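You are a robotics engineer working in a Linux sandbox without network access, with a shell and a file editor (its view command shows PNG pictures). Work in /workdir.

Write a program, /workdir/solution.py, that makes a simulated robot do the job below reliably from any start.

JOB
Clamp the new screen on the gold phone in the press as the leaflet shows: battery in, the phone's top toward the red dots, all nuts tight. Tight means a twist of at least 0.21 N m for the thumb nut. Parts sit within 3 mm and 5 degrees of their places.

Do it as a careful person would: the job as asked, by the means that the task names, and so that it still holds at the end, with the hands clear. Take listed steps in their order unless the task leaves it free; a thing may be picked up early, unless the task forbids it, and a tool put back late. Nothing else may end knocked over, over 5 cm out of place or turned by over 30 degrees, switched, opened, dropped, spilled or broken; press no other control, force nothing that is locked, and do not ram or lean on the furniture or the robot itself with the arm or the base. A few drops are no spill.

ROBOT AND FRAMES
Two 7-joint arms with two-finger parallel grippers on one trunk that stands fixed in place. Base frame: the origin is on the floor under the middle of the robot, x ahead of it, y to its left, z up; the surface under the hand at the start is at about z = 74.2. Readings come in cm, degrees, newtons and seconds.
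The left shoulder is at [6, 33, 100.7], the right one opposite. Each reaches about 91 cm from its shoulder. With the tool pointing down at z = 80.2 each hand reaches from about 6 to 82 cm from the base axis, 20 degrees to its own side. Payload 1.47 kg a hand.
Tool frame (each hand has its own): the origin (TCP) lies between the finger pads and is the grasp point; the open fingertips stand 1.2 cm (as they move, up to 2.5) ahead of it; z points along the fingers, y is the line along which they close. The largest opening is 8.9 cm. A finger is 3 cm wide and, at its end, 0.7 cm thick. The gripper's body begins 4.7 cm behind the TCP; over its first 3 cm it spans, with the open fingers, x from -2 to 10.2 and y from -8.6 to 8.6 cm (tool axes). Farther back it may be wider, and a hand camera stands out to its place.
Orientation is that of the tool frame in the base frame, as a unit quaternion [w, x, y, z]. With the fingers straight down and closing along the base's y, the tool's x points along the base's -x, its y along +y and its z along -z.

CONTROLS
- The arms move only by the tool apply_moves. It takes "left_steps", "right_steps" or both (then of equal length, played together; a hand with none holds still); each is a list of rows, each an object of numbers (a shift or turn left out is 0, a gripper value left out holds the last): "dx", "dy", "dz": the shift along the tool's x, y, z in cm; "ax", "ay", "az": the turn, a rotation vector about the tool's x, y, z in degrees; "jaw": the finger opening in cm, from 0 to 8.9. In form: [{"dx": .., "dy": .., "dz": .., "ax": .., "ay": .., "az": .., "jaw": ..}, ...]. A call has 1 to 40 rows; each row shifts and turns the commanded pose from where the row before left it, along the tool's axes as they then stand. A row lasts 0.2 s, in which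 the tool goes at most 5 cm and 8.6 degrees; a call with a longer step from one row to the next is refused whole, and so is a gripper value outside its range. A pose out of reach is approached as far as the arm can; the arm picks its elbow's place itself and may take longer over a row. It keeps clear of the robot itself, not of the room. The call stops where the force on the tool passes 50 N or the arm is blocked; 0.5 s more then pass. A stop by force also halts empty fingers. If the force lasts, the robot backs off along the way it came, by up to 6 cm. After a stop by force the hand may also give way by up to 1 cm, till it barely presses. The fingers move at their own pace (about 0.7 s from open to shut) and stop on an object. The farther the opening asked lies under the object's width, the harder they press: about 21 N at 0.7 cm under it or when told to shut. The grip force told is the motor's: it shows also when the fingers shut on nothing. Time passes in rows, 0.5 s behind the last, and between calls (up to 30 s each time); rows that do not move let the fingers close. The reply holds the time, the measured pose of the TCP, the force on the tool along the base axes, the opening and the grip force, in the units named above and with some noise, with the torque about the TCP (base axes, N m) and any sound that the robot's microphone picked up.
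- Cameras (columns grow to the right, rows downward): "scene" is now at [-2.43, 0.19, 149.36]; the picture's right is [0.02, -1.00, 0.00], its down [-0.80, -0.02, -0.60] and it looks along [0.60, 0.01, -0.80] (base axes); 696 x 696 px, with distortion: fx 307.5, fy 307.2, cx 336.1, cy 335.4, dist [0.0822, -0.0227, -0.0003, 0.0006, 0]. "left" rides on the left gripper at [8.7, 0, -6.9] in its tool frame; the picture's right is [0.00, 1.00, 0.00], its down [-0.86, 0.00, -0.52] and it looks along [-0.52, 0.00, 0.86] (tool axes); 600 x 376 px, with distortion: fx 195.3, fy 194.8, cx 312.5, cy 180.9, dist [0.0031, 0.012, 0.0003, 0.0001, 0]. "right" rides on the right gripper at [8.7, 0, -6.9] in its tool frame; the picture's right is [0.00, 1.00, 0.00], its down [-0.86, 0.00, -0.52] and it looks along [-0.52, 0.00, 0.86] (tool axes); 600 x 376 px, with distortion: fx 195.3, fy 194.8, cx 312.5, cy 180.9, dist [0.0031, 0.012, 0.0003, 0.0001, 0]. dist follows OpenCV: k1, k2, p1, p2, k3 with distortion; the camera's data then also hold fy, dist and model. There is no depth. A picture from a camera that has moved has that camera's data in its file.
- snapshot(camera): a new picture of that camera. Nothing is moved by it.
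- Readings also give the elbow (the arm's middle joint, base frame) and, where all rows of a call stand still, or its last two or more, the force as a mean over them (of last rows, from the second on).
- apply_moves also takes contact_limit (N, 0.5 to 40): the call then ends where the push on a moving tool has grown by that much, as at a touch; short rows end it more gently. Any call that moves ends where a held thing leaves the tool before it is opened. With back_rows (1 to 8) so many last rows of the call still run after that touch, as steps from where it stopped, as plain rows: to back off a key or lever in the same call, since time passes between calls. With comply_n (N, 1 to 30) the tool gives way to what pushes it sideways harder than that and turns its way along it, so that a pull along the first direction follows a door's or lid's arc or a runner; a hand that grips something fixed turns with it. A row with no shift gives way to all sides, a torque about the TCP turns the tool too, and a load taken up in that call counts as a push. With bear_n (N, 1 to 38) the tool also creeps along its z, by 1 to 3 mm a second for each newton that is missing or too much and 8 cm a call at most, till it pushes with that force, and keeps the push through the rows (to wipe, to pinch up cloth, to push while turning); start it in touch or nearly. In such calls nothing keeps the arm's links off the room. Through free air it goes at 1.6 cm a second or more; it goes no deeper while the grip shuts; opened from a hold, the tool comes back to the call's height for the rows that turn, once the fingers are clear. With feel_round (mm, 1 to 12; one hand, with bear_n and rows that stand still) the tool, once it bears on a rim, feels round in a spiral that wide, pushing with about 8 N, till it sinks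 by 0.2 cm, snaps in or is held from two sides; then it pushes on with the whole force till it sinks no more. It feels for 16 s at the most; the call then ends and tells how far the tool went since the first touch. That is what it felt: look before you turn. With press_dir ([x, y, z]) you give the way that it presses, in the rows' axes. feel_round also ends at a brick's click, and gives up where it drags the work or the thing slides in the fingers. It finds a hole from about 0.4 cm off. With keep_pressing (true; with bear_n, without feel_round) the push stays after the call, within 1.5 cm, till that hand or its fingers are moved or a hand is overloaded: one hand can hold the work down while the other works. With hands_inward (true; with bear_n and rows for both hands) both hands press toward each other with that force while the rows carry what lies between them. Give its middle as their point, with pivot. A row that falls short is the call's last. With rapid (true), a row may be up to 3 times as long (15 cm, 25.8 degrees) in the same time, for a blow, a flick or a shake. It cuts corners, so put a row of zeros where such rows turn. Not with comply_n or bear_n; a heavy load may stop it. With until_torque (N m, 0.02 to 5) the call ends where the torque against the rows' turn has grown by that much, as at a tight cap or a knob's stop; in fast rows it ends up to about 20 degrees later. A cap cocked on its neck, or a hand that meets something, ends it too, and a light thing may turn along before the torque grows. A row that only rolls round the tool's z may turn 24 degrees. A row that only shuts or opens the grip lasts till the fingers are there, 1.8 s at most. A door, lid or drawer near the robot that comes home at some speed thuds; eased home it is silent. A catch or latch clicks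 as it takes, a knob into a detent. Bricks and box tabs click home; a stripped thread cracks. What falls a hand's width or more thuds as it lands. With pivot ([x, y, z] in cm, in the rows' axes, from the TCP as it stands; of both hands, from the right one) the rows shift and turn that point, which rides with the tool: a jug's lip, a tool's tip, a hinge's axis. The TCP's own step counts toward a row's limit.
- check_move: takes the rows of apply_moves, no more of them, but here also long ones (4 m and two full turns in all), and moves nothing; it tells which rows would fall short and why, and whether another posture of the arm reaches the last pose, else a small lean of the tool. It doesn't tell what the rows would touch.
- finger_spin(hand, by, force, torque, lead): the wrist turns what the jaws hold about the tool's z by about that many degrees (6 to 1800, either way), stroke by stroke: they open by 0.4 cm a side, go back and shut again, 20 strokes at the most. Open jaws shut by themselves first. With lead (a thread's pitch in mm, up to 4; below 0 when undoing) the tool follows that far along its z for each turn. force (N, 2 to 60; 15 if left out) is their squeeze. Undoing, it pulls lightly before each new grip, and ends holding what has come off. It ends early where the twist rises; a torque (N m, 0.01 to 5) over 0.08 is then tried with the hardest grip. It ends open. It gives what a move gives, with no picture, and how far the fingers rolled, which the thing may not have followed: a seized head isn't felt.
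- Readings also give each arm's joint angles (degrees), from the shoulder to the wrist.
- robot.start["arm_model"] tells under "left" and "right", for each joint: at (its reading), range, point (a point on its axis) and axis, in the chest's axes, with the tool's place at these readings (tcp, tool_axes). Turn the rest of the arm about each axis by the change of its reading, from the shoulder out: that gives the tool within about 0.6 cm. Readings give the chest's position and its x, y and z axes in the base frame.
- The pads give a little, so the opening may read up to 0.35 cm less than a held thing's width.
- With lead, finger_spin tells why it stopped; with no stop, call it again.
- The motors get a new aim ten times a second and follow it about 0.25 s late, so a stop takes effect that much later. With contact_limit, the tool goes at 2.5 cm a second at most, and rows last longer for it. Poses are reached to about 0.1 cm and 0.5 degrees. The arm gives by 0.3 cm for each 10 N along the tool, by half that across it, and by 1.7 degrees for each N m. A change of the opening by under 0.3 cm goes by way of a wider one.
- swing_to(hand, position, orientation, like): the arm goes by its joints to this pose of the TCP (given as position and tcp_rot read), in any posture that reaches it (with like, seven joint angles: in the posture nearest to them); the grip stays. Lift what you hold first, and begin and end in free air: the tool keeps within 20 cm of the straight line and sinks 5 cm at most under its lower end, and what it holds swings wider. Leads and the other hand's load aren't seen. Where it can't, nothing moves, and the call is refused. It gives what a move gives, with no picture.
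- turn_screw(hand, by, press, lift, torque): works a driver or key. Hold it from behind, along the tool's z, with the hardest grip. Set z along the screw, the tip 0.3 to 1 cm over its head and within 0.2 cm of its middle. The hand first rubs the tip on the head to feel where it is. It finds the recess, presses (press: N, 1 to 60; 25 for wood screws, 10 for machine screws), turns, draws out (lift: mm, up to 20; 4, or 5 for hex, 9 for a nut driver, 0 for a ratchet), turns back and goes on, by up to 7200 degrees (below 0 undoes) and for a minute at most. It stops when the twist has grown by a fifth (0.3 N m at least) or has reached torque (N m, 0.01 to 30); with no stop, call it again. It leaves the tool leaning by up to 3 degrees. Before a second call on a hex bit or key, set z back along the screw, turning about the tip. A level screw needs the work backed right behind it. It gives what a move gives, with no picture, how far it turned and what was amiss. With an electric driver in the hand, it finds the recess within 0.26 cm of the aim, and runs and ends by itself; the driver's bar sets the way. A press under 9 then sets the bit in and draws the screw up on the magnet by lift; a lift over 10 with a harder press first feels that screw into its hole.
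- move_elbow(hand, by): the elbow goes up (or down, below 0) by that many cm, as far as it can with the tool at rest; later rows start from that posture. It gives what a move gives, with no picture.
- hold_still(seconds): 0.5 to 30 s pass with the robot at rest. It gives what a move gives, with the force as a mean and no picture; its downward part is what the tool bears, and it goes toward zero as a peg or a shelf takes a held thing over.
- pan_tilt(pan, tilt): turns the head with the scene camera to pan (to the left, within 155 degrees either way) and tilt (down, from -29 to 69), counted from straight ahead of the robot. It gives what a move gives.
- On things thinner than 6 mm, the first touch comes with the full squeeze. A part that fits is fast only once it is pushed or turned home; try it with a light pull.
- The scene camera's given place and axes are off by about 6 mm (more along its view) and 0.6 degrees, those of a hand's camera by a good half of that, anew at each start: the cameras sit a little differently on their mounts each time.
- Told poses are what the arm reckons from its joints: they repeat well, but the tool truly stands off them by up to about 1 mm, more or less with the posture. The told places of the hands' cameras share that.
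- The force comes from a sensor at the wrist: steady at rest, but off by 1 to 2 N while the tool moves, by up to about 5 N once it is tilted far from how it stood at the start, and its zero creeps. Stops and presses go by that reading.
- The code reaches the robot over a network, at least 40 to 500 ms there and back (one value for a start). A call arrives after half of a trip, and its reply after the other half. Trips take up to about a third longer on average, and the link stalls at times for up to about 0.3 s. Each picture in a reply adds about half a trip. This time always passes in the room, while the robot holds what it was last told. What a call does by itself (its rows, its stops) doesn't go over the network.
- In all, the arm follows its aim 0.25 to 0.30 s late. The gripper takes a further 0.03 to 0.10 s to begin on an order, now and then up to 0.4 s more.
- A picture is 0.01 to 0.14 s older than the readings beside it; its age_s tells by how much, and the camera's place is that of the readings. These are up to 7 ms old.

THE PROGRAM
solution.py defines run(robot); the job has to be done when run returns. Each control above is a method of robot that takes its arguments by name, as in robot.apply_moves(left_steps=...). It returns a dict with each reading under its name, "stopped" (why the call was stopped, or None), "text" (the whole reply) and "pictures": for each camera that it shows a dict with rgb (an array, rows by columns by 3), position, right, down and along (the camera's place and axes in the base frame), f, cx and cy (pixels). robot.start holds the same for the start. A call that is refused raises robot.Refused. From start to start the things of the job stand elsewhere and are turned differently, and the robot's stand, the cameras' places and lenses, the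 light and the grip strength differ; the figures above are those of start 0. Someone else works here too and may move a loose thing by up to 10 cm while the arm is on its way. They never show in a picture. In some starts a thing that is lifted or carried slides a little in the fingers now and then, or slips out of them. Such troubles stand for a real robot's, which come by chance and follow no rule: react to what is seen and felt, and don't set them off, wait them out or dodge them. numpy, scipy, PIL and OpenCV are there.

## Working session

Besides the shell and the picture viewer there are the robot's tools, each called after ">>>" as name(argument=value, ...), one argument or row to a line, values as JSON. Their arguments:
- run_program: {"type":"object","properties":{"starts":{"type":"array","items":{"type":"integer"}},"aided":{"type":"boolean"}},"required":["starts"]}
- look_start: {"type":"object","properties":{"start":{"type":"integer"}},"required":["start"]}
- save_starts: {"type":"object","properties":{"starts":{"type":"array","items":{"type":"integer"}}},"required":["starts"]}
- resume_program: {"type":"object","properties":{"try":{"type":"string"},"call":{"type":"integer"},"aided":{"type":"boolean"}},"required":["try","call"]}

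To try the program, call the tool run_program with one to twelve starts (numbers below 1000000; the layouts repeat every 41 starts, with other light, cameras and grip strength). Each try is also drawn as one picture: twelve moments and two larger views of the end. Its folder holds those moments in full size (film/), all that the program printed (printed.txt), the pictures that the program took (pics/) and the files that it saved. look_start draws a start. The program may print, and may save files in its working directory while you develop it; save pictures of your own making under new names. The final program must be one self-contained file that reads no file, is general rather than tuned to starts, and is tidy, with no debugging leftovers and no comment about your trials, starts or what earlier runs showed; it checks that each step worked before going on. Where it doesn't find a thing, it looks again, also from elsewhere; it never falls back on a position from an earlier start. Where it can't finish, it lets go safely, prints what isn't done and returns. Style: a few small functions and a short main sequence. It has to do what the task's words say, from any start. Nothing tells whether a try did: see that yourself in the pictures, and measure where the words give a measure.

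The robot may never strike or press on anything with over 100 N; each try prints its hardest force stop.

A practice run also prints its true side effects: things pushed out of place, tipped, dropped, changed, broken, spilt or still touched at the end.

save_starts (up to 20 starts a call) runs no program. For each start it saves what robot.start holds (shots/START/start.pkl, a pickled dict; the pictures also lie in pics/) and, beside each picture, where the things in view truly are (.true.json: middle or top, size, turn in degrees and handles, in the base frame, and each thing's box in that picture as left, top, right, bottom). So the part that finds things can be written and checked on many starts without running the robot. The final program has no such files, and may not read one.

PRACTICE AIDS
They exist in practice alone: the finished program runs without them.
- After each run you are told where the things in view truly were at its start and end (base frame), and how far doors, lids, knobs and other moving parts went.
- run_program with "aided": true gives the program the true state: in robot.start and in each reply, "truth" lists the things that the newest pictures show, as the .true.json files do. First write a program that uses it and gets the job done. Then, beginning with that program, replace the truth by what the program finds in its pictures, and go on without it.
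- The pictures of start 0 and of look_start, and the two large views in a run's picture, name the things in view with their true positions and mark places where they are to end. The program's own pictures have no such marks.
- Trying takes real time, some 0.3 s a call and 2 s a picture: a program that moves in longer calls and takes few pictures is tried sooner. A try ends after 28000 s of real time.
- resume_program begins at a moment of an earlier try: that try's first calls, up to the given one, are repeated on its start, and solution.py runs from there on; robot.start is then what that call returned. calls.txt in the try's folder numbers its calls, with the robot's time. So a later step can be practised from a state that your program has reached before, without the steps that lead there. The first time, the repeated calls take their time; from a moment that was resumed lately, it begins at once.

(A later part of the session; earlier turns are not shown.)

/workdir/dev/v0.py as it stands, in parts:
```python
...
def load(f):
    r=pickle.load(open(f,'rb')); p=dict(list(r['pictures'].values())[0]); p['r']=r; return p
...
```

```bash
cd /workdir; mkdir -p src; cat > src/a_geometry.py <<'EOF'
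"""Clamp a new screen on the gold phone in the screen press, step by step as the leaflet shows.

Lengths are in cm and angles in degrees. A pose is a 4 x 4 matrix. A part's frame lies in the middle of its top face,
x along its length. The press's frame lies in the middle of its plate's top, x toward the red dots.
"""
import itertools

import cv2
import numpy as np
from scipy.optimize import least_squares
from scipy.spatial.transform import Rotation

inv = np.linalg.inv
norm = np.linalg.norm


# ---------------------------------------------------------------- poses and boxes

def frame(x=0.0, y=0.0, z=0.0, yaw=0.0, pitch=0.0, roll=0.0):
    """A shift, then turns about z, y and x."""
    (cy, cp, cr), (sy, sp, sr) = np.cos(np.radians([yaw, pitch, roll])), np.sin(np.radians([yaw, pitch, roll]))
    return np.array([[cy * cp, cy * sp * sr - sy * cr, cy * sp * cr + sy * sr, x],
                     [sy * cp, sy * sp * sr + cy * cr, sy * sp * cr - cy * sr, y],
                     [-sp, cp * sr, cp * cr, z], [0, 0, 0, 1]])


def pose_of(rotation, position):
    pose = np.eye(4)
    pose[:3, :3], pose[:3, 3] = Rotation.from_matrix(rotation).as_matrix(), position
    return pose


def carry(pose, points):
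    return np.asarray(points) @ pose[:3, :3].T + pose[:3, 3]


def turn_of(rotation):
    return Rotation.from_matrix(rotation[:3, :3]).as_rotvec(degrees=True)


def yaw_of(pose):
    return np.degrees(np.arctan2(pose[1, 0], pose[0, 0]))


def lean_of(pose):
    return np.degrees(np.arccos(min(1.0, abs(pose[2, 2]))))


def apart(a, b):
    """The level distance between two poses."""
    return norm(a[:2, 3] - b[:2, 3])


def box(x, y, z, pose=np.eye(4)):
    """A box with these spans in a frame: its pose, with its half sizes in the spare row."""
    spans = np.array([x, y, z], float)
    result = pose @ frame(*spans.mean(1))
    result[3, :3] = abs(spans[:, 1] - spans[:, 0]) / 2
    return result


def carry_boxes(pose, boxes):
    boxes = np.array(boxes).reshape(-1, 4, 4)
    boxes[:, :3, :3], boxes[:, :3, 3] = pose[:3, :3] @ boxes[:, :3, :3], carry(pose, boxes[:, :3, 3])
    return boxes


def gap(first, second):
    """The least gap between two sets of boxes by separating axes; below 0 where they overlap."""
    first, second = np.asarray(first), np.asarray(second)
    near = norm(first[:, None, :3, 3] - second[None, :, :3, 3], axis=2) \
        - norm(first[:, 3, :3], axis=1)[:, None] - norm(second[:, 3, :3], axis=1) < 3
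    if not near.any():
        return 3.0
    a, b = first[np.nonzero(near)[0]], second[np.nonzero(near)[1]]
    u, v = a[:, :3, :3].transpose(0, 2, 1), b[:, :3, :3].transpose(0, 2, 1)
    axes = np.concatenate([u, v, np.cross(u[:, :, None], v[:, None]).reshape(-1, 9, 3)], axis=1)
    length = norm(axes, axis=2)
    spans = sum((abs(axes @ c[:, :3, :3]) * c[:, None, 3, :3]).sum(2) for c in (a, b))
    gaps = (abs((axes * (a - b)[:, None, :3, 3]).sum(2)) - spans) / np.maximum(length, 1e-3)
    return min(3.0, np.where(length > 1e-3, gaps, -99).max(1).min())


def screened(points, eye, boxes):
    """Which points have a box between them and the eye."""
    boxes = np.asarray(boxes).reshape(-1, 4, 4)
    start = (points[None] - boxes[:, None, :3, 3]) @ boxes[:, :3, :3]
    way = (eye - points)[None] @ boxes[:, :3, :3] + 1e-9
    half = boxes[:, None, 3, :3]
    one, other = (-half - start) / way, (half - start) / way
    enter, leave = np.minimum(one, other).max(2), np.maximum(one, other).min(2)
    return ((enter < leave) & (leave > 0.02) & (enter < 1)).any(0)


EOF
cat > src/b_models.py <<'EOF'
# ---------------------------------------------------------------- what the things look like

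# Colour mixes that fall across an edge from its inside to its outside; ANY stands for any change of colour.
MIXES = np.array([[1, -1, 0], [0.5, 0.5, -1], [-1, 0, 1], [1, -1, 0], [0.33, 0.34, 0.33], [0, 0, 0]])
RED, YELLOW, BLUE, NOT_GREEN, LIGHT, ANY = range(6)
FULL_CONTRAST = np.array([0.3, 0.25, 0.25, 0.1, 0.1, 0.06])
# Where an edge shows: always; on the sides away from the camera; on the sides toward it.
ALWAYS, FAR, NEAR = range(3)


def edge(points, normals, z, mix, sign=1, side=ALWAYS):
    """Rows of x, y, z, outward normal x and y, colour mix, sign of its fall, and side."""
    return np.column_stack(np.broadcast_arrays(*points.T, z, *normals.T, mix, sign, side)).astype(float)


def circle(x, y, radius, mix, sign=1, z=0.0, side=ALWAYS, count=16):
    angles = np.arange(count) * 2 * np.pi / count
    normals = np.column_stack([np.cos(angles), np.sin(angles)])
    return edge([x, y] + radius * normals, normals, z, mix, sign, side)


def line(start, end, mix, sign=1, z=0.0, side=ALWAYS, count=8):
    """A straight edge with its inside on the left."""
    way = np.subtract(end, start)
    points = start + np.linspace(0, 1, count)[:, None] * way
    return edge(points, np.tile([way[1], -way[0]], (count, 1)) / norm(way), z, mix, sign, side)


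def oblong(x, y, length, width, mix, sign=1, z=0.0, side=ALWAYS, corner=0.3, count=10):
    a, b = length / 2, width / 2
    c, d = a - corner, b - corner
    sides = [((a, -d), (a, d)), ((c, b), (-c, b)), ((-a, d), (-a, -d)), ((-c, -b), (c, -b))]
    return np.vstack([line(np.add(p, (x, y)), np.add(q, (x, y)), mix, sign, z, side, count) for p, q in sides])


def outline(length, width, height, mix, sign=1, corner=0.7):
    """The silhouette of a slab: its top edges on the far sides and its bottom edges on the near ones."""
    return np.vstack([oblong(0, 0, length, width, mix, sign, 0, FAR, corner),
                      oblong(0, 0, length, width, mix, sign, -height, NEAR, corner)])


class Shape:
    """A kind of thing: its size, the turn after which it looks the same (0: round), and its groups of edges."""

    def __init__(self, name, size, period, marks, details=()):
        self.name, self.size, self.period, self.marks = name, size, period, marks
        self.edges = np.vstack([*marks, *details])
        self.height = size[2]

    def boxes(self, pose):
        a, b, z = self.size[0] / 2, self.size[1] / 2, (-self.height, 0)
        if self is STOP:
            return [box((-a, a), (-b, b), z, pose)] + [box((s * 2.97, s * a), (b, 2.45), z, pose) for s in (1, -1)]
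        if self.period == 0:
            return [box((-a, a), (-0.58 * a, 0.58 * a), z, pose @ frame(yaw=yaw)) for yaw in (0, 60, 120)]
        return [box((-a, a), (-b, b), z, pose)]


LONG, WIDE = 12.38, 5.84
STUDS = [(3.8, 4.8), (-3.8, -4.8), (3.8, -4.8), (-3.8, 4.8)]
PINS = [(7.5, 2.0), (7.5, -2.0), (-7.5, 2.0), (-7.5, -2.0)]
STUD_TOP, PIN_TOP = 6.1, 1.1

PRESS = Shape("press", (18.54, 12.96, 1.2), 360,
              [circle(7.6, 5.2, 0.8, RED, count=20), circle(7.6, -5.2, 0.8, RED, count=20),
               oblong(0, 0, 18.54, 12.96, NOT_GREEN, side=FAR, corner=0.9, count=20)],
              [circle(x, y, 0.75, LIGHT, z=2.85, count=20) for x, y in STUDS]
              + [circle(x, y, 0.325, LIGHT, z=6.12, side=FAR, count=14) for x, y in STUDS]
              + [circle(x, y, 0.28, LIGHT, z=1.01, count=10) for x, y in PINS]
              + [circle(0, y, 0.46, LIGHT, z=-0.53, count=12) for y in (7.7, -7.7)])
STOP = Shape("end stop", (7.4, 2.4, 2.3), 360,
             [circle(2, -0.05, 0.345, LIGHT, -1, count=12), circle(-2, -0.05, 0.345, LIGHT, -1, count=12),
              np.vstack([line((-3.4, -1.2), (3.4, -1.2), LIGHT), line((2.6, 1.2), (-2.6, 1.2), LIGHT),
                         line((3.7, -0.9), (3.7, 2.1), LIGHT, count=5), line((-3.7, 2.1), (-3.7, -0.9), LIGHT, count=5)]),
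              np.vstack([line((2.975, 2.2), (2.975, 1.5), LIGHT, count=3), line((-2.975, 1.5), (-2.975, 2.2), LIGHT, count=3),
                         line((3.45, 2.45), (3.2, 2.45), LIGHT, count=2), line((-3.2, 2.45), (-3.45, 2.45), LIGHT, count=2)])])
PAD = Shape("silicone pad", (LONG, WIDE, 0.5), 180, [outline(LONG, WIDE, 0.5, RED)])
PHONE = Shape("phone", (LONG, WIDE, 0.6), 360,
              [circle(5.1, -1.7, 0.4, RED, z=-0.1, count=12),
               np.vstack([line((3.4, 0.87), (-4.4, 0.87), LIGHT, z=-0.1, count=14),
                          line((3.87, -2.2), (3.87, 0.6), LIGHT, z=-0.1)]),
               oblong(0, 0, LONG, WIDE, ANY, side=FAR, corner=1.0)])
BATTERY = Shape("battery", (8.6, 3.35, 0.4), 360,
                [oblong(3.8, 0, 0.72, 2.44, RED, corner=0.22, count=6), outline(8.6, 3.35, 0.4, ANY, corner=0.4)])
SCREEN = Shape("screen", (LONG, WIDE, 0.3), 360,
               [oblong(5.4, -1.8, 1.08, 1.04, RED, corner=0.25, count=4), oblong(0, 0, 9.0, 5.06, LIGHT, -1),
                oblong(0, 0, LONG, WIDE, LIGHT, side=FAR, corner=1.0)])
PLATE = Shape("press plate", (LONG, WIDE, 1.0), 180, [oblong(0, 0, LONG, WIDE, ANY, corner=0.7)],
              [oblong(0, 0, LONG, WIDE, ANY, z=-1.0, side=NEAR, corner=0.7)])
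BAR = Shape("clamp bar", (12.2, 2.0, 1.2), 180,
            [circle(4.8, 0, 0.48, BLUE, -1), circle(-4.8, 0, 0.48, BLUE, -1), oblong(0, 0, 12.2, 2.0, BLUE, corner=0.4)])
BUFFER = Shape("rubber buffer", (1.92, 1.92, 1.0), 0,
               [circle(0, 0, 0.96, YELLOW, count=32), circle(0, 0, 0.46, YELLOW, -1, count=24)])
NUT = Shape("thumb nut", (2.76, 2.76, 1.5), 0,
            [circle(0, 0, 1.385, YELLOW, count=36), circle(0, 0, 0.41, YELLOW, -1, count=24)])


EOF
cat > src/c_vision.py <<'EOF'
# ---------------------------------------------------------------- seeing

def told_camera(picture):
    return pose_of(np.column_stack([picture["right"], picture["down"], picture["along"]]), picture["position"])


class View:
    """A hand camera's picture with the camera's corrected pose, the tool's pose and the boxes that hide things."""

    def __init__(self, picture, fix, tool, blinds, gains):
        self.picture, self.tool, self.blinds = picture, tool, blinds
        self.told = told_camera(picture)
        self.camera = self.told @ fix
        self.rgb = (picture["rgb"] * gains).astype(np.float32)

    def project(self, points, camera=None):
        p, local = self.picture, carry(inv(self.camera if camera is None else camera), points)
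        x, y = np.clip(local[:, :2] / np.maximum(local[:, 2:], 0.1), -4, 4).T
        (k1, k2, p1, p2, k3), r2 = p["dist"], x * x + y * y
        scale = 1 + r2 * (k1 + r2 * (k2 + r2 * k3))
        return np.column_stack([p["f"] * (x * scale + 2 * p1 * x * y + p2 * (r2 + 2 * x * x)) + p["cx"],
                                p["fy"] * (y * scale + p1 * (r2 + 2 * y * y) + 2 * p2 * x * y) + p["cy"]])

    def colours(self, pixels):
        """The colours at a 2-D array of pixel places."""
        return cv2.remap(self.rgb, pixels.astype(np.float32), None, cv2.INTER_CUBIC, borderMode=cv2.BORDER_REPLICATE)

    def shows(self, points, blinds=()):
        pixels, size = self.project(points), np.array(self.rgb.shape[1::-1])
        inside = ((pixels > 4) & (pixels < size - 5)).all(1)
        return inside & ~screened(points, self.camera[:3, 3], [*self.blinds, *blinds])


def find_edges(view, shape, pose, reach, blinds):
    """The shape's edge points in view, the strongest edge within reach of each, its normal, and whether it is one."""
    edges = shape.edges
    points, normals = carry(pose, edges[:, :3]), edges[:, 3:5] @ pose[:3, :2].T
    far = ((points - view.camera[:3, 3]) * normals).sum(1) > 0
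    keep = view.shows(points, blinds) & (edges[:, 7] != np.where(far, NEAR, FAR))
    edges, points, normals = edges[keep], points[keep], normals[keep]
    if not keep.any():
        return edges[:, :3], np.zeros((0, 2)), np.zeros((0, 2)), keep[:0]
    pixels = view.project(points)
    along = view.project(points + 0.02 * np.cross(pose[:3, 2], normals)) - pixels
    across = along[:, ::-1] * [1, -1] / (norm(along, axis=1)[:, None] + 1e-9)
    across *= np.sign(((view.project(points + 0.02 * normals) - pixels) * across).sum(1))[:, None]
    steps = np.arange(-reach - 1, reach + 1.1, 0.25)
    profile = view.colours(pixels[:, None] + steps[:, None] * across[:, None])
    fall, mix = profile[:, :-8] - profile[:, 8:], edges[:, 5].astype(int)
    strength = np.where(mix[:, None] == ANY, norm(fall, axis=2) / 1.7,
                        (fall * MIXES[mix][:, None]).sum(2) * edges[:, 6:7])
    best = strength.argmax(1)
    peak, rows = np.clip(best, 1, strength.shape[1] - 2), np.arange(len(best))
    before, top, after = (strength[rows, peak + k] for k in (-1, 0, 1))
    shift = steps[peak + 4] + 0.125 * np.clip((before - after) / (before - 2 * top + after - 1e-9), -1, 1)
    return edges[:, :3], pixels + shift[:, None] * across, across, (best == peak) & (top > 8)


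def misses(view, found, pose, camera=None):
    """How many pixels the edge points of a shape at this pose lie off the edges found."""
    points, pixels, across, real = found
    return ((view.project(carry(pose, points[real]), camera) - pixels[real]) * across[real]).sum(1)


def fit(view, shape, guess, spread, reaches=(4, 3, 2, 1.5), blinds=()):
    """The pose near the guess that fits the edges best, and the share of the shape's edges that agree with it.

    spread tells how far the guess may be off in its own x, y, z, yaw, pitch and roll."""
    spread, change = np.array(spread), np.zeros(6)
    for reach in reaches:
        found = find_edges(view, shape, guess @ frame(*change * spread), reach, blinds)
        if found[3].sum() < 12:
            return guess, 0.0
        change = least_squares(lambda c: np.r_[misses(view, found, guess @ frame(*c * spread)), 0.4 * c], change,
                               loss="cauchy", f_scale=reach / 4, max_nfev=12).x
    pose = guess @ frame(*change * spread)
    agreeing = (abs(misses(view, found, pose)) < 0.8).sum()
    return pose, agreeing / max(len(found[0]), 0.45 * len(shape.edges))


def match(view, shape, plane, span, yaws, cell):
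    """Maps, over a patch of a plane, of how well the shape's marks show there, and at which yaw they do best."""
    rim = int((norm(shape.size[:2]) / 2 + 1.5) / cell)
    xs, ys = ((np.arange(-rim, round(2 * s / cell) + rim + 1) * cell - s) for s in span)
    grid = np.stack(np.meshgrid(xs, ys, [0.0], indexing="ij"), -1).reshape(-1, 3)
    top = view.colours(view.project(carry(plane, grid)).reshape(len(xs), len(ys), 2))
    rows, columns, contrasts = len(xs) - 2 * rim, len(ys) - 2 * rim, {}

    def contrast(mix, sign, step):
        if (mix, sign, step) not in contrasts:
            inner, outer = np.roll(top, step, (0, 1)), np.roll(top, (-step[0], -step[1]), (0, 1))
            fall = norm(inner - outer, axis=2) / 1.7 if mix == ANY else sign * (inner - outer) @ MIXES[mix]
            level = (inner + outer).mean(2) + 30
            contrasts[mix, sign, step] = np.clip(fall / level / FULL_CONTRAST[mix], -0.5, 1).astype(np.float32)
        return contrasts[mix, sign, step]

    best, best_yaw = np.zeros((rows, columns), np.float32), np.zeros((rows, columns))
    for yaw in yaws:
        turn, score = frame(yaw=yaw)[:2, :2].T, np.ones_like(best)
        for mark in shape.marks:
            mark, total = mark[mark[:, 7] != NEAR], np.zeros_like(best)
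            places = np.rint(mark[:, :2] @ turn / cell).astype(int) + rim
            steps = np.rint(mark[:, 3:5] @ turn * max(1.2, 0.2 / cell)).astype(int)
            for (i, j), step, (mix, sign) in zip(places, steps, mark[:, 5:7].astype(int)):
                total += contrast(mix, sign, tuple(step))[i:i + rows, j:j + columns]
            score *= np.maximum(total / len(mark), 0)
        best_yaw[score > best], best = yaw, np.maximum(best, score)
    return best ** (1 / len(shape.marks)), best_yaw


def detect(view, shape, plane, span, yaws=None, cell=0.2, count=8):
    """The best places for the shape within span of the plane's origin, as (score, pose), the best first."""
    if yaws is None:
        yaws = np.arange(0, shape.period or 1, 3)
    score, yaw = match(view, shape, plane, span, yaws, cell)
    found = []
    while len(found) < count and score.max() > 0.35:
        i, j = np.unravel_index(score.argmax(), score.shape)
        found.append((float(score[i, j]), plane @ frame(i * cell - span[0], j * cell - span[1], 0, yaw[i, j])))
        cv2.circle(score, (int(j), int(i)), int(0.8 * shape.size[1] / cell), 0, -1)
    return found


def white_balance(rgb):
    """Gains that make the bench, the largest pale surface in view, grey."""
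    pixels = rgb[::4, ::4].reshape(-1, 3).astype(float)
    pale = pixels[(np.ptp(pixels, axis=1) < 0.3 * pixels.max(1)) & (pixels.min(1) > 70) & (pixels.max(1) < 245)]
    grey = np.median(pale, axis=0) if len(pale) else np.ones(3)
    return grey.mean() / grey


EOF
cat > dev/t1.py <<'EOF'
import pickle,json,time,sys
for f in 'a_geometry b_models c_vision'.split(): exec(open(f'src/{f}.py').read())
np.set_printoptions(precision=2,suppress=True,linewidth=170)
C=pickle.load(open('dev/cal0.pkl','rb'))
def fixof(h):
    c=C[h][4:]; return pose_of(Rotation.from_rotvec(c[3:]).as_matrix(),c[:3])
def V(f):
    r=pickle.load(open(f+'.pkl','rb')); h,p=list(r['pictures'].items())[0]
    return View(p,fixof(h),None,[],white_balance(p['rgb']))
def ov(v,items,s=4,pad=10):
    uv=[]
    for sh,T in items:
        e=sh.edges; P=carry(T,e[:,:3]); far=((P-v.camera[:3,3])*(e[:,3:5]@T[:3,:2].T)).sum(1)>0
        uv.append(v.project(P[e[:,7]!=np.where(far,NEAR,FAR)]))
    uv=np.vstack(uv); x0,y0=np.maximum(uv.min(0)-pad,0).astype(int); x1,y1=(uv.max(0)+pad).astype(int)
    im=cv2.resize(v.picture['rgb'][y0:y1,x0:x1,::-1],None,fx=s,fy=s,interpolation=cv2.INTER_CUBIC).copy()
    for u,w in uv: cv2.circle(im,(int((u-x0+.5)*s),int((w-y0+.5)*s)),1,(255,0,255),-1)
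    return im
def sheet(ims,out='ov.png',W=1800):
    rows=[[]]
    for im in ims:
        if sum(i.shape[1] for i in rows[-1])+im.shape[1]>W: rows.append([])
        rows[-1].append(im[:,:W])
    R=[]
    for r in rows:
        if not r: continue
        H=max(i.shape[0] for i in r); c=np.zeros((H,W,3),np.uint8); x=0
        for i in r: c[:i.shape[0],x:x+i.shape[1]]=i; x+=i.shape[1]
        R.append(c)
    cv2.imwrite(out,np.vstack(R))
def show(T): return np.r_[T[:3,3],yaw_of(T),lean_of(T)]
if __name__=='__main__':
  B='runs/006_start0/'
  for n in ('sl0','sr0'):
    v=V(B+n)
    for sh,z in ((PRESS,74.2),(STOP,74.1),(PAD,75.5),(PHONE,75.5),(BATTERY,75.5),(SCREEN,75.5),(PLATE,75.5),(BAR,74.1),(BUFFER,74.1),(NUT,74.1)):
        t=time.time(); d=detect(v,sh,frame(58,4.5,z+sh.height),(36,52),count=6); t=time.time()-t
        print(n,sh.name,round(t,1))
        for s,T in d:
            T2,q=fit(v,sh,T,(.5,.5,.1,3,1,1),(2,1.5)); print('    ',round(s,2),round(q,2),show(T2))
EOF
python3 dev/t1.py
```

```text
sl0 press 1.5
     0.9 0.93 [58.1   4.57 75.52  0.08  0.11]
     0.47 0.32 [  73.19    4.84   75.9  -179.74    1.01]
     0.37 0.18 [ 62.35  18.34  75.4  -34.28   2.88]
sl0 end stop 1.1
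     1.0 1.0 [ 44.07 -18.11  76.4  -52.63   1.63]
     0.9 1.0 [  61.01  -27.7    76.41 -124.26    0.04]
     0.66 0.4 [ 81.19   7.66  76.41 -34.72   0.26]
     0.61 0.57 [ 83.68   5.72  76.41 -37.74   4.43]
     0.6 0.43 [ 26.1   -8.03  76.39 104.01   3.46]
     0.58 0.42 [83.37 19.1  76.4  97.18  0.13]
sl0 silicone pad 0.5
     0.85 1.0 [68.75 20.49 75.96  2.31  0.06]
     0.83 1.0 [52.73 19.8  76.01  2.42  0.23]
     0.39 0.4 [71.85 23.92 76.   92.61  0.02]
     0.37 0.42 [49.29 22.93 76.   92.86  0.04]
     0.36 0.52 [64.33  5.23 76.01 90.    0.27]
sl0 phone 1.1
     0.9 0.73 [52.3  28.83 75.01  3.42  0.19]
     0.64 0.6 [ 82.73 -11.26  76.11 -38.72  14.38]
     0.61 0.31 [50.47 39.14 76.11  1.42  0.15]
     0.61 0.36 [ 57.71  32.63  74.1  129.02   0.1 ]
     0.55 0.38 [51.77 33.53 76.85 58.28  0.2 ]
     0.55 0.38 [68.55 29.5  76.09  2.9   5.93]
sl0 battery 1.2
     0.99 1.0 [52.   37.83 75.91  2.42  0.23]
     0.74 0.28 [ 62.38  11.97  75.93 -25.48   0.61]
     0.73 0.34 [ 69.2    8.53  75.92 153.06   4.74]
     0.72 0.33 [  59.26   39.69   75.9  -155.1     0.16]
     0.72 0.44 [64.15 -4.1  75.91 61.45  0.55]
     0.69 0.45 [  76.38    6.95   75.87 -131.98    0.33]
sl0 screen 1.2
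     0.95 1.0 [68.31 29.5  75.82  2.32  0.55]
     0.39 0.46 [ 76.37  22.85  75.8  134.93   0.8 ]
     0.37 0.54 [ 48.54  -3.06  75.79 -87.46  11.14]
     0.37 0.35 [54.11 32.23 75.82 91.78  0.2 ]
sl0 press plate 0.4
     1.0 0.62 [52.67 19.99 77.55 -0.07  0.24]
     1.0 0.6 [68.52 29.58 74.84  2.39  5.95]
     1.0 0.9 [68.77 20.41 75.51  2.83  3.83]
     0.96 0.65 [52.13 28.77 74.4   2.01  0.2 ]
     0.95 0.83 [68.17 38.79 75.49  1.64  3.58]
     0.87 0.53 [64.25  5.16 76.51 88.82  1.61]
sl0 clamp bar 0.7
     0.98 1.0 [51.18 -9.49 75.29  2.92  0.27]
     0.96 1.0 [ 62.96 -14.25  75.29  96.7    0.31]
     0.55 0.5 [ 52.32  -6.28  75.28 140.19   0.93]
     0.54 0.46 [ 59.28 -21.47  75.31  28.67  12.47]
     0.53 0.42 [ 65.89 -12.53  75.29 138.31   1.06]
     0.45 0.31 [ 60.21 -11.55  75.29 151.58   0.55]
sl0 rubber buffer 0.3
     0.93 0.95 [ 54.77 -23.49  75.12  -0.     0.82]
     0.86 0.89 [49.26 -3.08 75.11 -0.01  6.41]
     0.81 0.86 [ 42.68 -26.79  75.11  -0.01   1.57]
     0.5 0.27 [74.92  3.94 75.11  0.01  0.41]
     0.48 0.41 [ 82.2  -24.69  75.1   -0.39  14.37]
     0.46 0.34 [ 69.33 -15.2   75.12  -0.02   0.45]
sl0 thumb nut 0.3
     1.0 1.0 [74.53  4.57 75.58  0.    0.35]
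     0.99 0.98 [ 68.77 -14.56  75.59   0.01   0.43]
     0.88 0.83 [40.    8.38 75.6   0.56 12.04]
     0.85 0.9 [ 81.76 -23.98  75.58   0.02   1.84]
     0.82 0.7 [ 54.77 -22.96  75.59  -0.29  14.66]
     0.78 0.68 [49.38 -2.78 75.59 -0.   19.9 ]
sr0 press 1.4
     0.92 0.9 [57.92  4.54 75.45  0.16  0.22]
     0.45 0.24 [  73.1     4.56   75.5  -179.92    0.26]
     0.42 0.19 [ 52.16  26.75  74.35 -87.64   2.13]
     0.42 0.13 [ 68.3   26.08  75.39 -86.9    0.61]
     0.4 0.21 [ 62.17  19.17  74.52 -32.78   1.68]
sr0 end stop 1.1
     1.0 1.0 [ 43.94 -17.93  76.39 -52.03   0.62]
     1.0 0.98 [  60.84  -27.43   76.43 -124.34    0.2 ]
     0.65 0.48 [ 78.53  -8.82  76.39 -90.7    7.59]
     0.64 0.47 [ 64.12 -41.03  76.42 179.3    0.41]
     0.63 0.4 [ 51.71 -41.01  76.4  179.96   0.1 ]
     0.63 0.45 [ 48.04  32.8   76.4  -86.48   0.09]
sr0 silicone pad 0.6
     0.79 1.0 [68.58 20.62 75.95  1.9   2.41]
     0.75 1.0 [52.56 19.93 76.01  2.83  2.89]
     0.36 0.0 [72.  23.5 76.  90.   0. ]
     0.35 0.65 [49.16 23.11 76.   92.42  0.75]
sr0 phone 1.0
     0.8 0.56 [52.13 28.58 76.15  4.62  2.82]
     0.64 0.35 [ 57.74  31.67  76.1  130.67   8.43]
     0.64 0.41 [78.74  4.33 76.08 42.99  0.6 ]
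     0.62 0.41 [ 77.02  22.75  76.69 150.47   1.26]
     0.59 0.42 [ 53.24 -40.84  76.05  -0.15   0.19]
     0.56 0.5 [ 60.8  -45.94  76.1  -90.97   0.08]
sr0 battery 0.9
     0.98 0.98 [51.82 37.87 75.83  2.14  0.41]
     0.82 0.28 [ 63.85  12.77  75.89 -58.5    0.81]
     0.78 0.3 [  67.68   12.61   75.89 -119.26    0.89]
     0.74 0.31 [61.99 -2.53 75.93 31.79  0.73]
     0.74 0.28 [63.46  6.39 75.91 50.8   0.47]
     0.73 0.23 [  61.85  -47.41   75.9  -146.22    0.28]
sr0 screen 1.6
     0.91 1.0 [68.15 29.5  75.76  2.03  0.48]
     0.42 0.29 [64.58  4.27 75.79 90.33  1.5 ]
     0.39 0.26 [ 59.3   34.36  75.81 148.13   0.48]
     0.38 0.44 [ 77.66  23.94  75.8  153.9    2.55]
sr0 press plate 0.6
     1.0 0.94 [52.47 18.2  77.62  2.15  2.9 ]
     1.0 0.87 [68.51 20.41 76.04  2.07  0.69]
     1.0 0.8 [68.22 29.66 75.61  2.23  0.1 ]
     0.99 0.48 [52.05 27.88 76.51 -0.57  3.84]
     0.95 0.0 [ 93.8  -2.5  76.5 153.    0. ]
     0.9 0.4 [83.25 -2.22 76.5  24.13  0.22]
sr0 clamp bar 0.5
     0.93 0.93 [51.03 -9.28 75.26  2.71  0.36]
     0.91 1.0 [ 62.76 -14.03  75.31  96.65   0.03]
     0.52 0.38 [ 52.49  -5.72  75.27 134.07   0.5 ]
     0.47 0.49 [ 59.2  -21.26  75.27  31.52   0.19]
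     0.46 0.51 [56.51 33.26 75.31 99.8   0.39]
     0.44 0.46 [ 66.26 -11.54  73.45 144.09   0.07]
sr0 rubber buffer 0.1
     0.69 0.57 [ 54.63 -23.2   75.13  -0.     0.05]
     0.63 0.61 [49.2  -2.81 75.11  0.    0.2 ]
     0.51 0.34 [ 81.84 -23.54  75.11  -0.     0.07]
     0.51 0.77 [ 42.63 -26.73  75.12   0.     0.25]
     0.5 0.36 [74.81  5.35 75.12  0.    0.45]
     0.48 0.39 [ 68.94 -13.91  75.12  -0.     0.26]
sr0 thumb nut 0.2
     0.95 0.82 [74.3   4.69 75.59  0.01  0.19]
     0.95 0.82 [ 68.57 -14.34  75.59   0.     0.02]
     0.85 0.82 [ 81.33 -23.88  75.57   0.08   9.67]
     0.76 0.72 [39.79  8.13 75.58  0.    0.35]
     0.71 0.65 [49.07 -3.18 75.59  0.65 23.08]
     0.69 0.37 [ 54.5  -23.54  75.59   0.     0.02]
```

```bash
cd /workdir && ls -la . src dev runs shots | head -120 && cat src/a_geometry.py
```

```text
.:
total 3332
drwxr-xr-x  8 agent agent    4096 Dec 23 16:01 .
drwxr-xr-x 22 root  root     4096 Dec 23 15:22 ..
-rw-r--r--  1 agent agent  612417 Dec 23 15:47 a.png
-rw-r--r--  1 agent agent  681284 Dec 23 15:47 b.png
drwxr-xr-x  2 agent agent    4096 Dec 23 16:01 dev
-rw-r--r--  1 agent agent  966418 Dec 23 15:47 ov.png
-rw-r--r--  1 agent agent 1105912 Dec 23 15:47 ov2.png
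drwxr-xr-x  2 agent agent    4096 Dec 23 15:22 pics
drwxr-xr-x  9 agent agent    4096 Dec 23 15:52 runs
drwxr-xr-x 22 agent agent    4096 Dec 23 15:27 shots
-rw-r--r--  1 agent agent    4393 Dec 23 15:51 solution.py
drwxr-xr-x  2 agent agent    4096 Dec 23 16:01 src
drwxr-xr-x  3 agent agent    4096 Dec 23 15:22 start0

dev:
total 76
drwxr-xr-x 2 agent agent 4096 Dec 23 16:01 .
drwxr-xr-x 8 agent agent 4096 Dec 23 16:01 ..
-rw-r--r-- 1 agent agent  357 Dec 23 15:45 cal0.pkl
-rw-r--r-- 1 agent agent  685 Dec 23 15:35 crop.py
-rw-r--r-- 1 agent agent  588 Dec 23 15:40 k1.py
-rw-r--r-- 1 agent agent 1642 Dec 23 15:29 lib0.py
-rw-r--r-- 1 agent agent 3899 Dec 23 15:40 lib1.py
-rw-r--r-- 1 agent agent  914 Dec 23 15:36 m1.py
-rw-r--r-- 1 agent agent  705 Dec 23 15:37 m2.pkl
-rw-r--r-- 1 agent agent 2746 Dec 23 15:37 m2.py
-rw-r--r-- 1 agent agent  558 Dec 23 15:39 m3.py
-rw-r--r-- 1 agent agent 2982 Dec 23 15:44 m4.py
-rw-r--r-- 1 agent agent  857 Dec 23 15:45 m5.py
-rw-r--r-- 1 agent agent 1622 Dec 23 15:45 m6.py
-rw-r--r-- 1 agent agent  684 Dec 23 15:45 m7.py
-rw-r--r-- 1 agent agent  970 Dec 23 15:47 m8.py
-rw-r--r-- 1 agent agent  385 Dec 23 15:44 sheet.py
-rw-r--r-- 1 agent agent 1951 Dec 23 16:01 t1.py
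-rw-r--r-- 1 agent agent 3242 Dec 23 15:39 v0.py

runs:
total 36
drwxr-xr-x 9 agent agent 4096 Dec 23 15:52 .
drwxr-xr-x 8 agent agent 4096 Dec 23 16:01 ..
drwxr-xr-x 3 agent agent 4096 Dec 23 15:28 002_start7
drwxr-xr-x 4 agent agent 4096 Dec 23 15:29 003_start0
drwxr-xr-x 4 agent agent 4096 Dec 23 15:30 004_start0
drwxr-xr-x 4 agent agent 4096 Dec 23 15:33 005_start0
drwxr-xr-x 4 agent agent 4096 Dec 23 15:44 006_start0
drwxr-xr-x 4 agent agent 4096 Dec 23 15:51 007_start0
drwxr-xr-x 4 agent agent 4096 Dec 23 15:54 008_start0

shots:
total 88
drwxr-xr-x 22 agent agent 4096 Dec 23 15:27 .
drwxr-xr-x  8 agent agent 4096 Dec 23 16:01 ..
drwxr-xr-x  3 agent agent 4096 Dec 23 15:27 0
drwxr-xr-x  3 agent agent 4096 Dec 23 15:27 1
drwxr-xr-x  3 agent agent 4096 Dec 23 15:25 10
drwxr-xr-x  3 agent agent 4096 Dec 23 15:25 11
drwxr-xr-x  3 agent agent 4096 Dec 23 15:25 12
drwxr-xr-x  3 agent agent 4096 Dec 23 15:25 13
drwxr-xr-x  3 agent agent 4096 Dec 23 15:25 14
drwxr-xr-x  3 agent agent 4096 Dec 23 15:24 15
drwxr-xr-x  3 agent agent 4096 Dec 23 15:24 16
drwxr-xr-x  3 agent agent 4096 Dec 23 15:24 17
drwxr-xr-x  3 agent agent 4096 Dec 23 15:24 18
drwxr-xr-x  3 agent agent 4096 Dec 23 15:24 19
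drwxr-xr-x  3 agent agent 4096 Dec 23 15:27 2
drwxr-xr-x  3 agent agent 4096 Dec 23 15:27 3
drwxr-xr-x  3 agent agent 4096 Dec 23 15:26 4
drwxr-xr-x  3 agent agent 4096 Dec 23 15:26 5
drwxr-xr-x  3 agent agent 4096 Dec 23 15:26 6
drwxr-xr-x  3 agent agent 4096 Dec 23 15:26 7
drwxr-xr-x  3 agent agent 4096 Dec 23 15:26 8
drwxr-xr-x  3 agent agent 4096 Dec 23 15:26 9

src:
total 28
drwxr-xr-x 2 agent agent 4096 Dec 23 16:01 .
drwxr-xr-x 8 agent agent 4096 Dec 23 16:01 ..
-rw-r--r-- 1 agent agent 3540 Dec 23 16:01 a_geometry.py
-rw-r--r-- 1 agent agent 5668 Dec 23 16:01 b_models.py
-rw-r--r-- 1 agent agent 7247 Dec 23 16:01 c_vision.py
"""Clamp a new screen on the gold phone in the screen press, step by step as the leaflet shows.

Lengths are in cm and angles in degrees. A pose is a 4 x 4 matrix. A part's frame lies in the middle of its top face,
x along its length. The press's frame lies in the middle of its plate's top, x toward the red dots.
"""
import itertools

import cv2
import numpy as np
from scipy.optimize import least_squares
from scipy.spatial.transform import Rotation

inv = np.linalg.inv
norm = np.linalg.norm


# ---------------------------------------------------------------- poses and boxes

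def frame(x=0.0, y=0.0, z=0.0, yaw=0.0, pitch=0.0, roll=0.0):
    """A shift, then turns about z, y and x."""
    (cy, cp, cr), (sy, sp, sr) = np.cos(np.radians([yaw, pitch, roll])), np.sin(np.radians([yaw, pitch, roll]))
    return np.array([[cy * cp, cy * sp * sr - sy * cr, cy * sp * cr + sy * sr, x],
                     [sy * cp, sy * sp * sr + cy * cr, sy * sp * cr - cy * sr, y],
                     [-sp, cp * sr, cp * cr, z], [0, 0, 0, 1]])


def pose_of(rotation, position):
    pose = np.eye(4)
    pose[:3, :3], pose[:3, 3] = Rotation.from_matrix(rotation).as_matrix(), position
    return pose


def carry(pose, points):
    return np.asarray(points) @ pose[:3, :3].T + pose[:3, 3]


def turn_of(rotation):
    return Rotation.from_matrix(rotation[:3, :3]).as_rotvec(degrees=True)


def yaw_of(pose):
    return np.degrees(np.arctan2(pose[1, 0], pose[0, 0]))


def lean_of(pose):
    return np.degrees(np.arccos(min(1.0, abs(pose[2, 2]))))


def apart(a, b):
    """The level distance between two poses."""
    return norm(a[:2, 3] - b[:2, 3])


def box(x, y, z, pose=np.eye(4)):
    """A box with these spans in a frame: its pose, with its half sizes in the spare row."""
    spans = np.array([x, y, z], float)
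    result = pose @ frame(*spans.mean(1))
    result[3, :3] = abs(spans[:, 1] - spans[:, 0]) / 2
    return result


def carry_boxes(pose, boxes):
    boxes = np.array(boxes).reshape(-1, 4, 4)
    boxes[:, :3, :3], boxes[:, :3, 3] = pose[:3, :3] @ boxes[:, :3, :3], carry(pose, boxes[:, :3, 3])
    return boxes


def gap(first, second):
    """The least gap between two sets of boxes by separating axes; below 0 where they overlap."""
    first, second = np.asarray(first), np.asarray(second)
    near = norm(first[:, None, :3, 3] - second[None, :, :3, 3], axis=2) \
        - norm(first[:, 3, :3], axis=1)[:, None] - norm(second[:, 3, :3], axis=1) < 3
    if not near.any():
        return 3.0
    a, b = first[np.nonzero(near)[0]], second[np.nonzero(near)[1]]
    u, v = a[:, :3, :3].transpose(0, 2, 1), b[:, :3, :3].transpose(0, 2, 1)
    axes = np.concatenate([u, v, np.cross(u[:, :, None], v[:, None]).reshape(-1, 9, 3)], axis=1)
    length = norm(axes, axis=2)
    spans = sum((abs(axes @ c[:, :3, :3]) * c[:, None, 3, :3]).sum(2) for c in (a, b))
    gaps = (abs((axes * (a - b)[:, None, :3, 3]).sum(2)) - spans) / np.maximum(length, 1e-3)
    return min(3.0, np.where(length > 1e-3, gaps, -99).max(1).min())


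def screened(points, eye, boxes):
    """Which points have a box between them and the eye."""
    boxes = np.asarray(boxes).reshape(-1, 4, 4)
    start = (points[None] - boxes[:, None, :3, 3]) @ boxes[:, :3, :3]
    way = (eye - points)[None] @ boxes[:, :3, :3] + 1e-9
    half = boxes[:, None, 3, :3]
    one, other = (-half - start) / way, (half - start) / way
    enter, leave = np.minimum(one, other).max(2), np.maximum(one, other).min(2)
    return ((enter < leave) & (leave > 0.02) & (enter < 1)).any(0)
```

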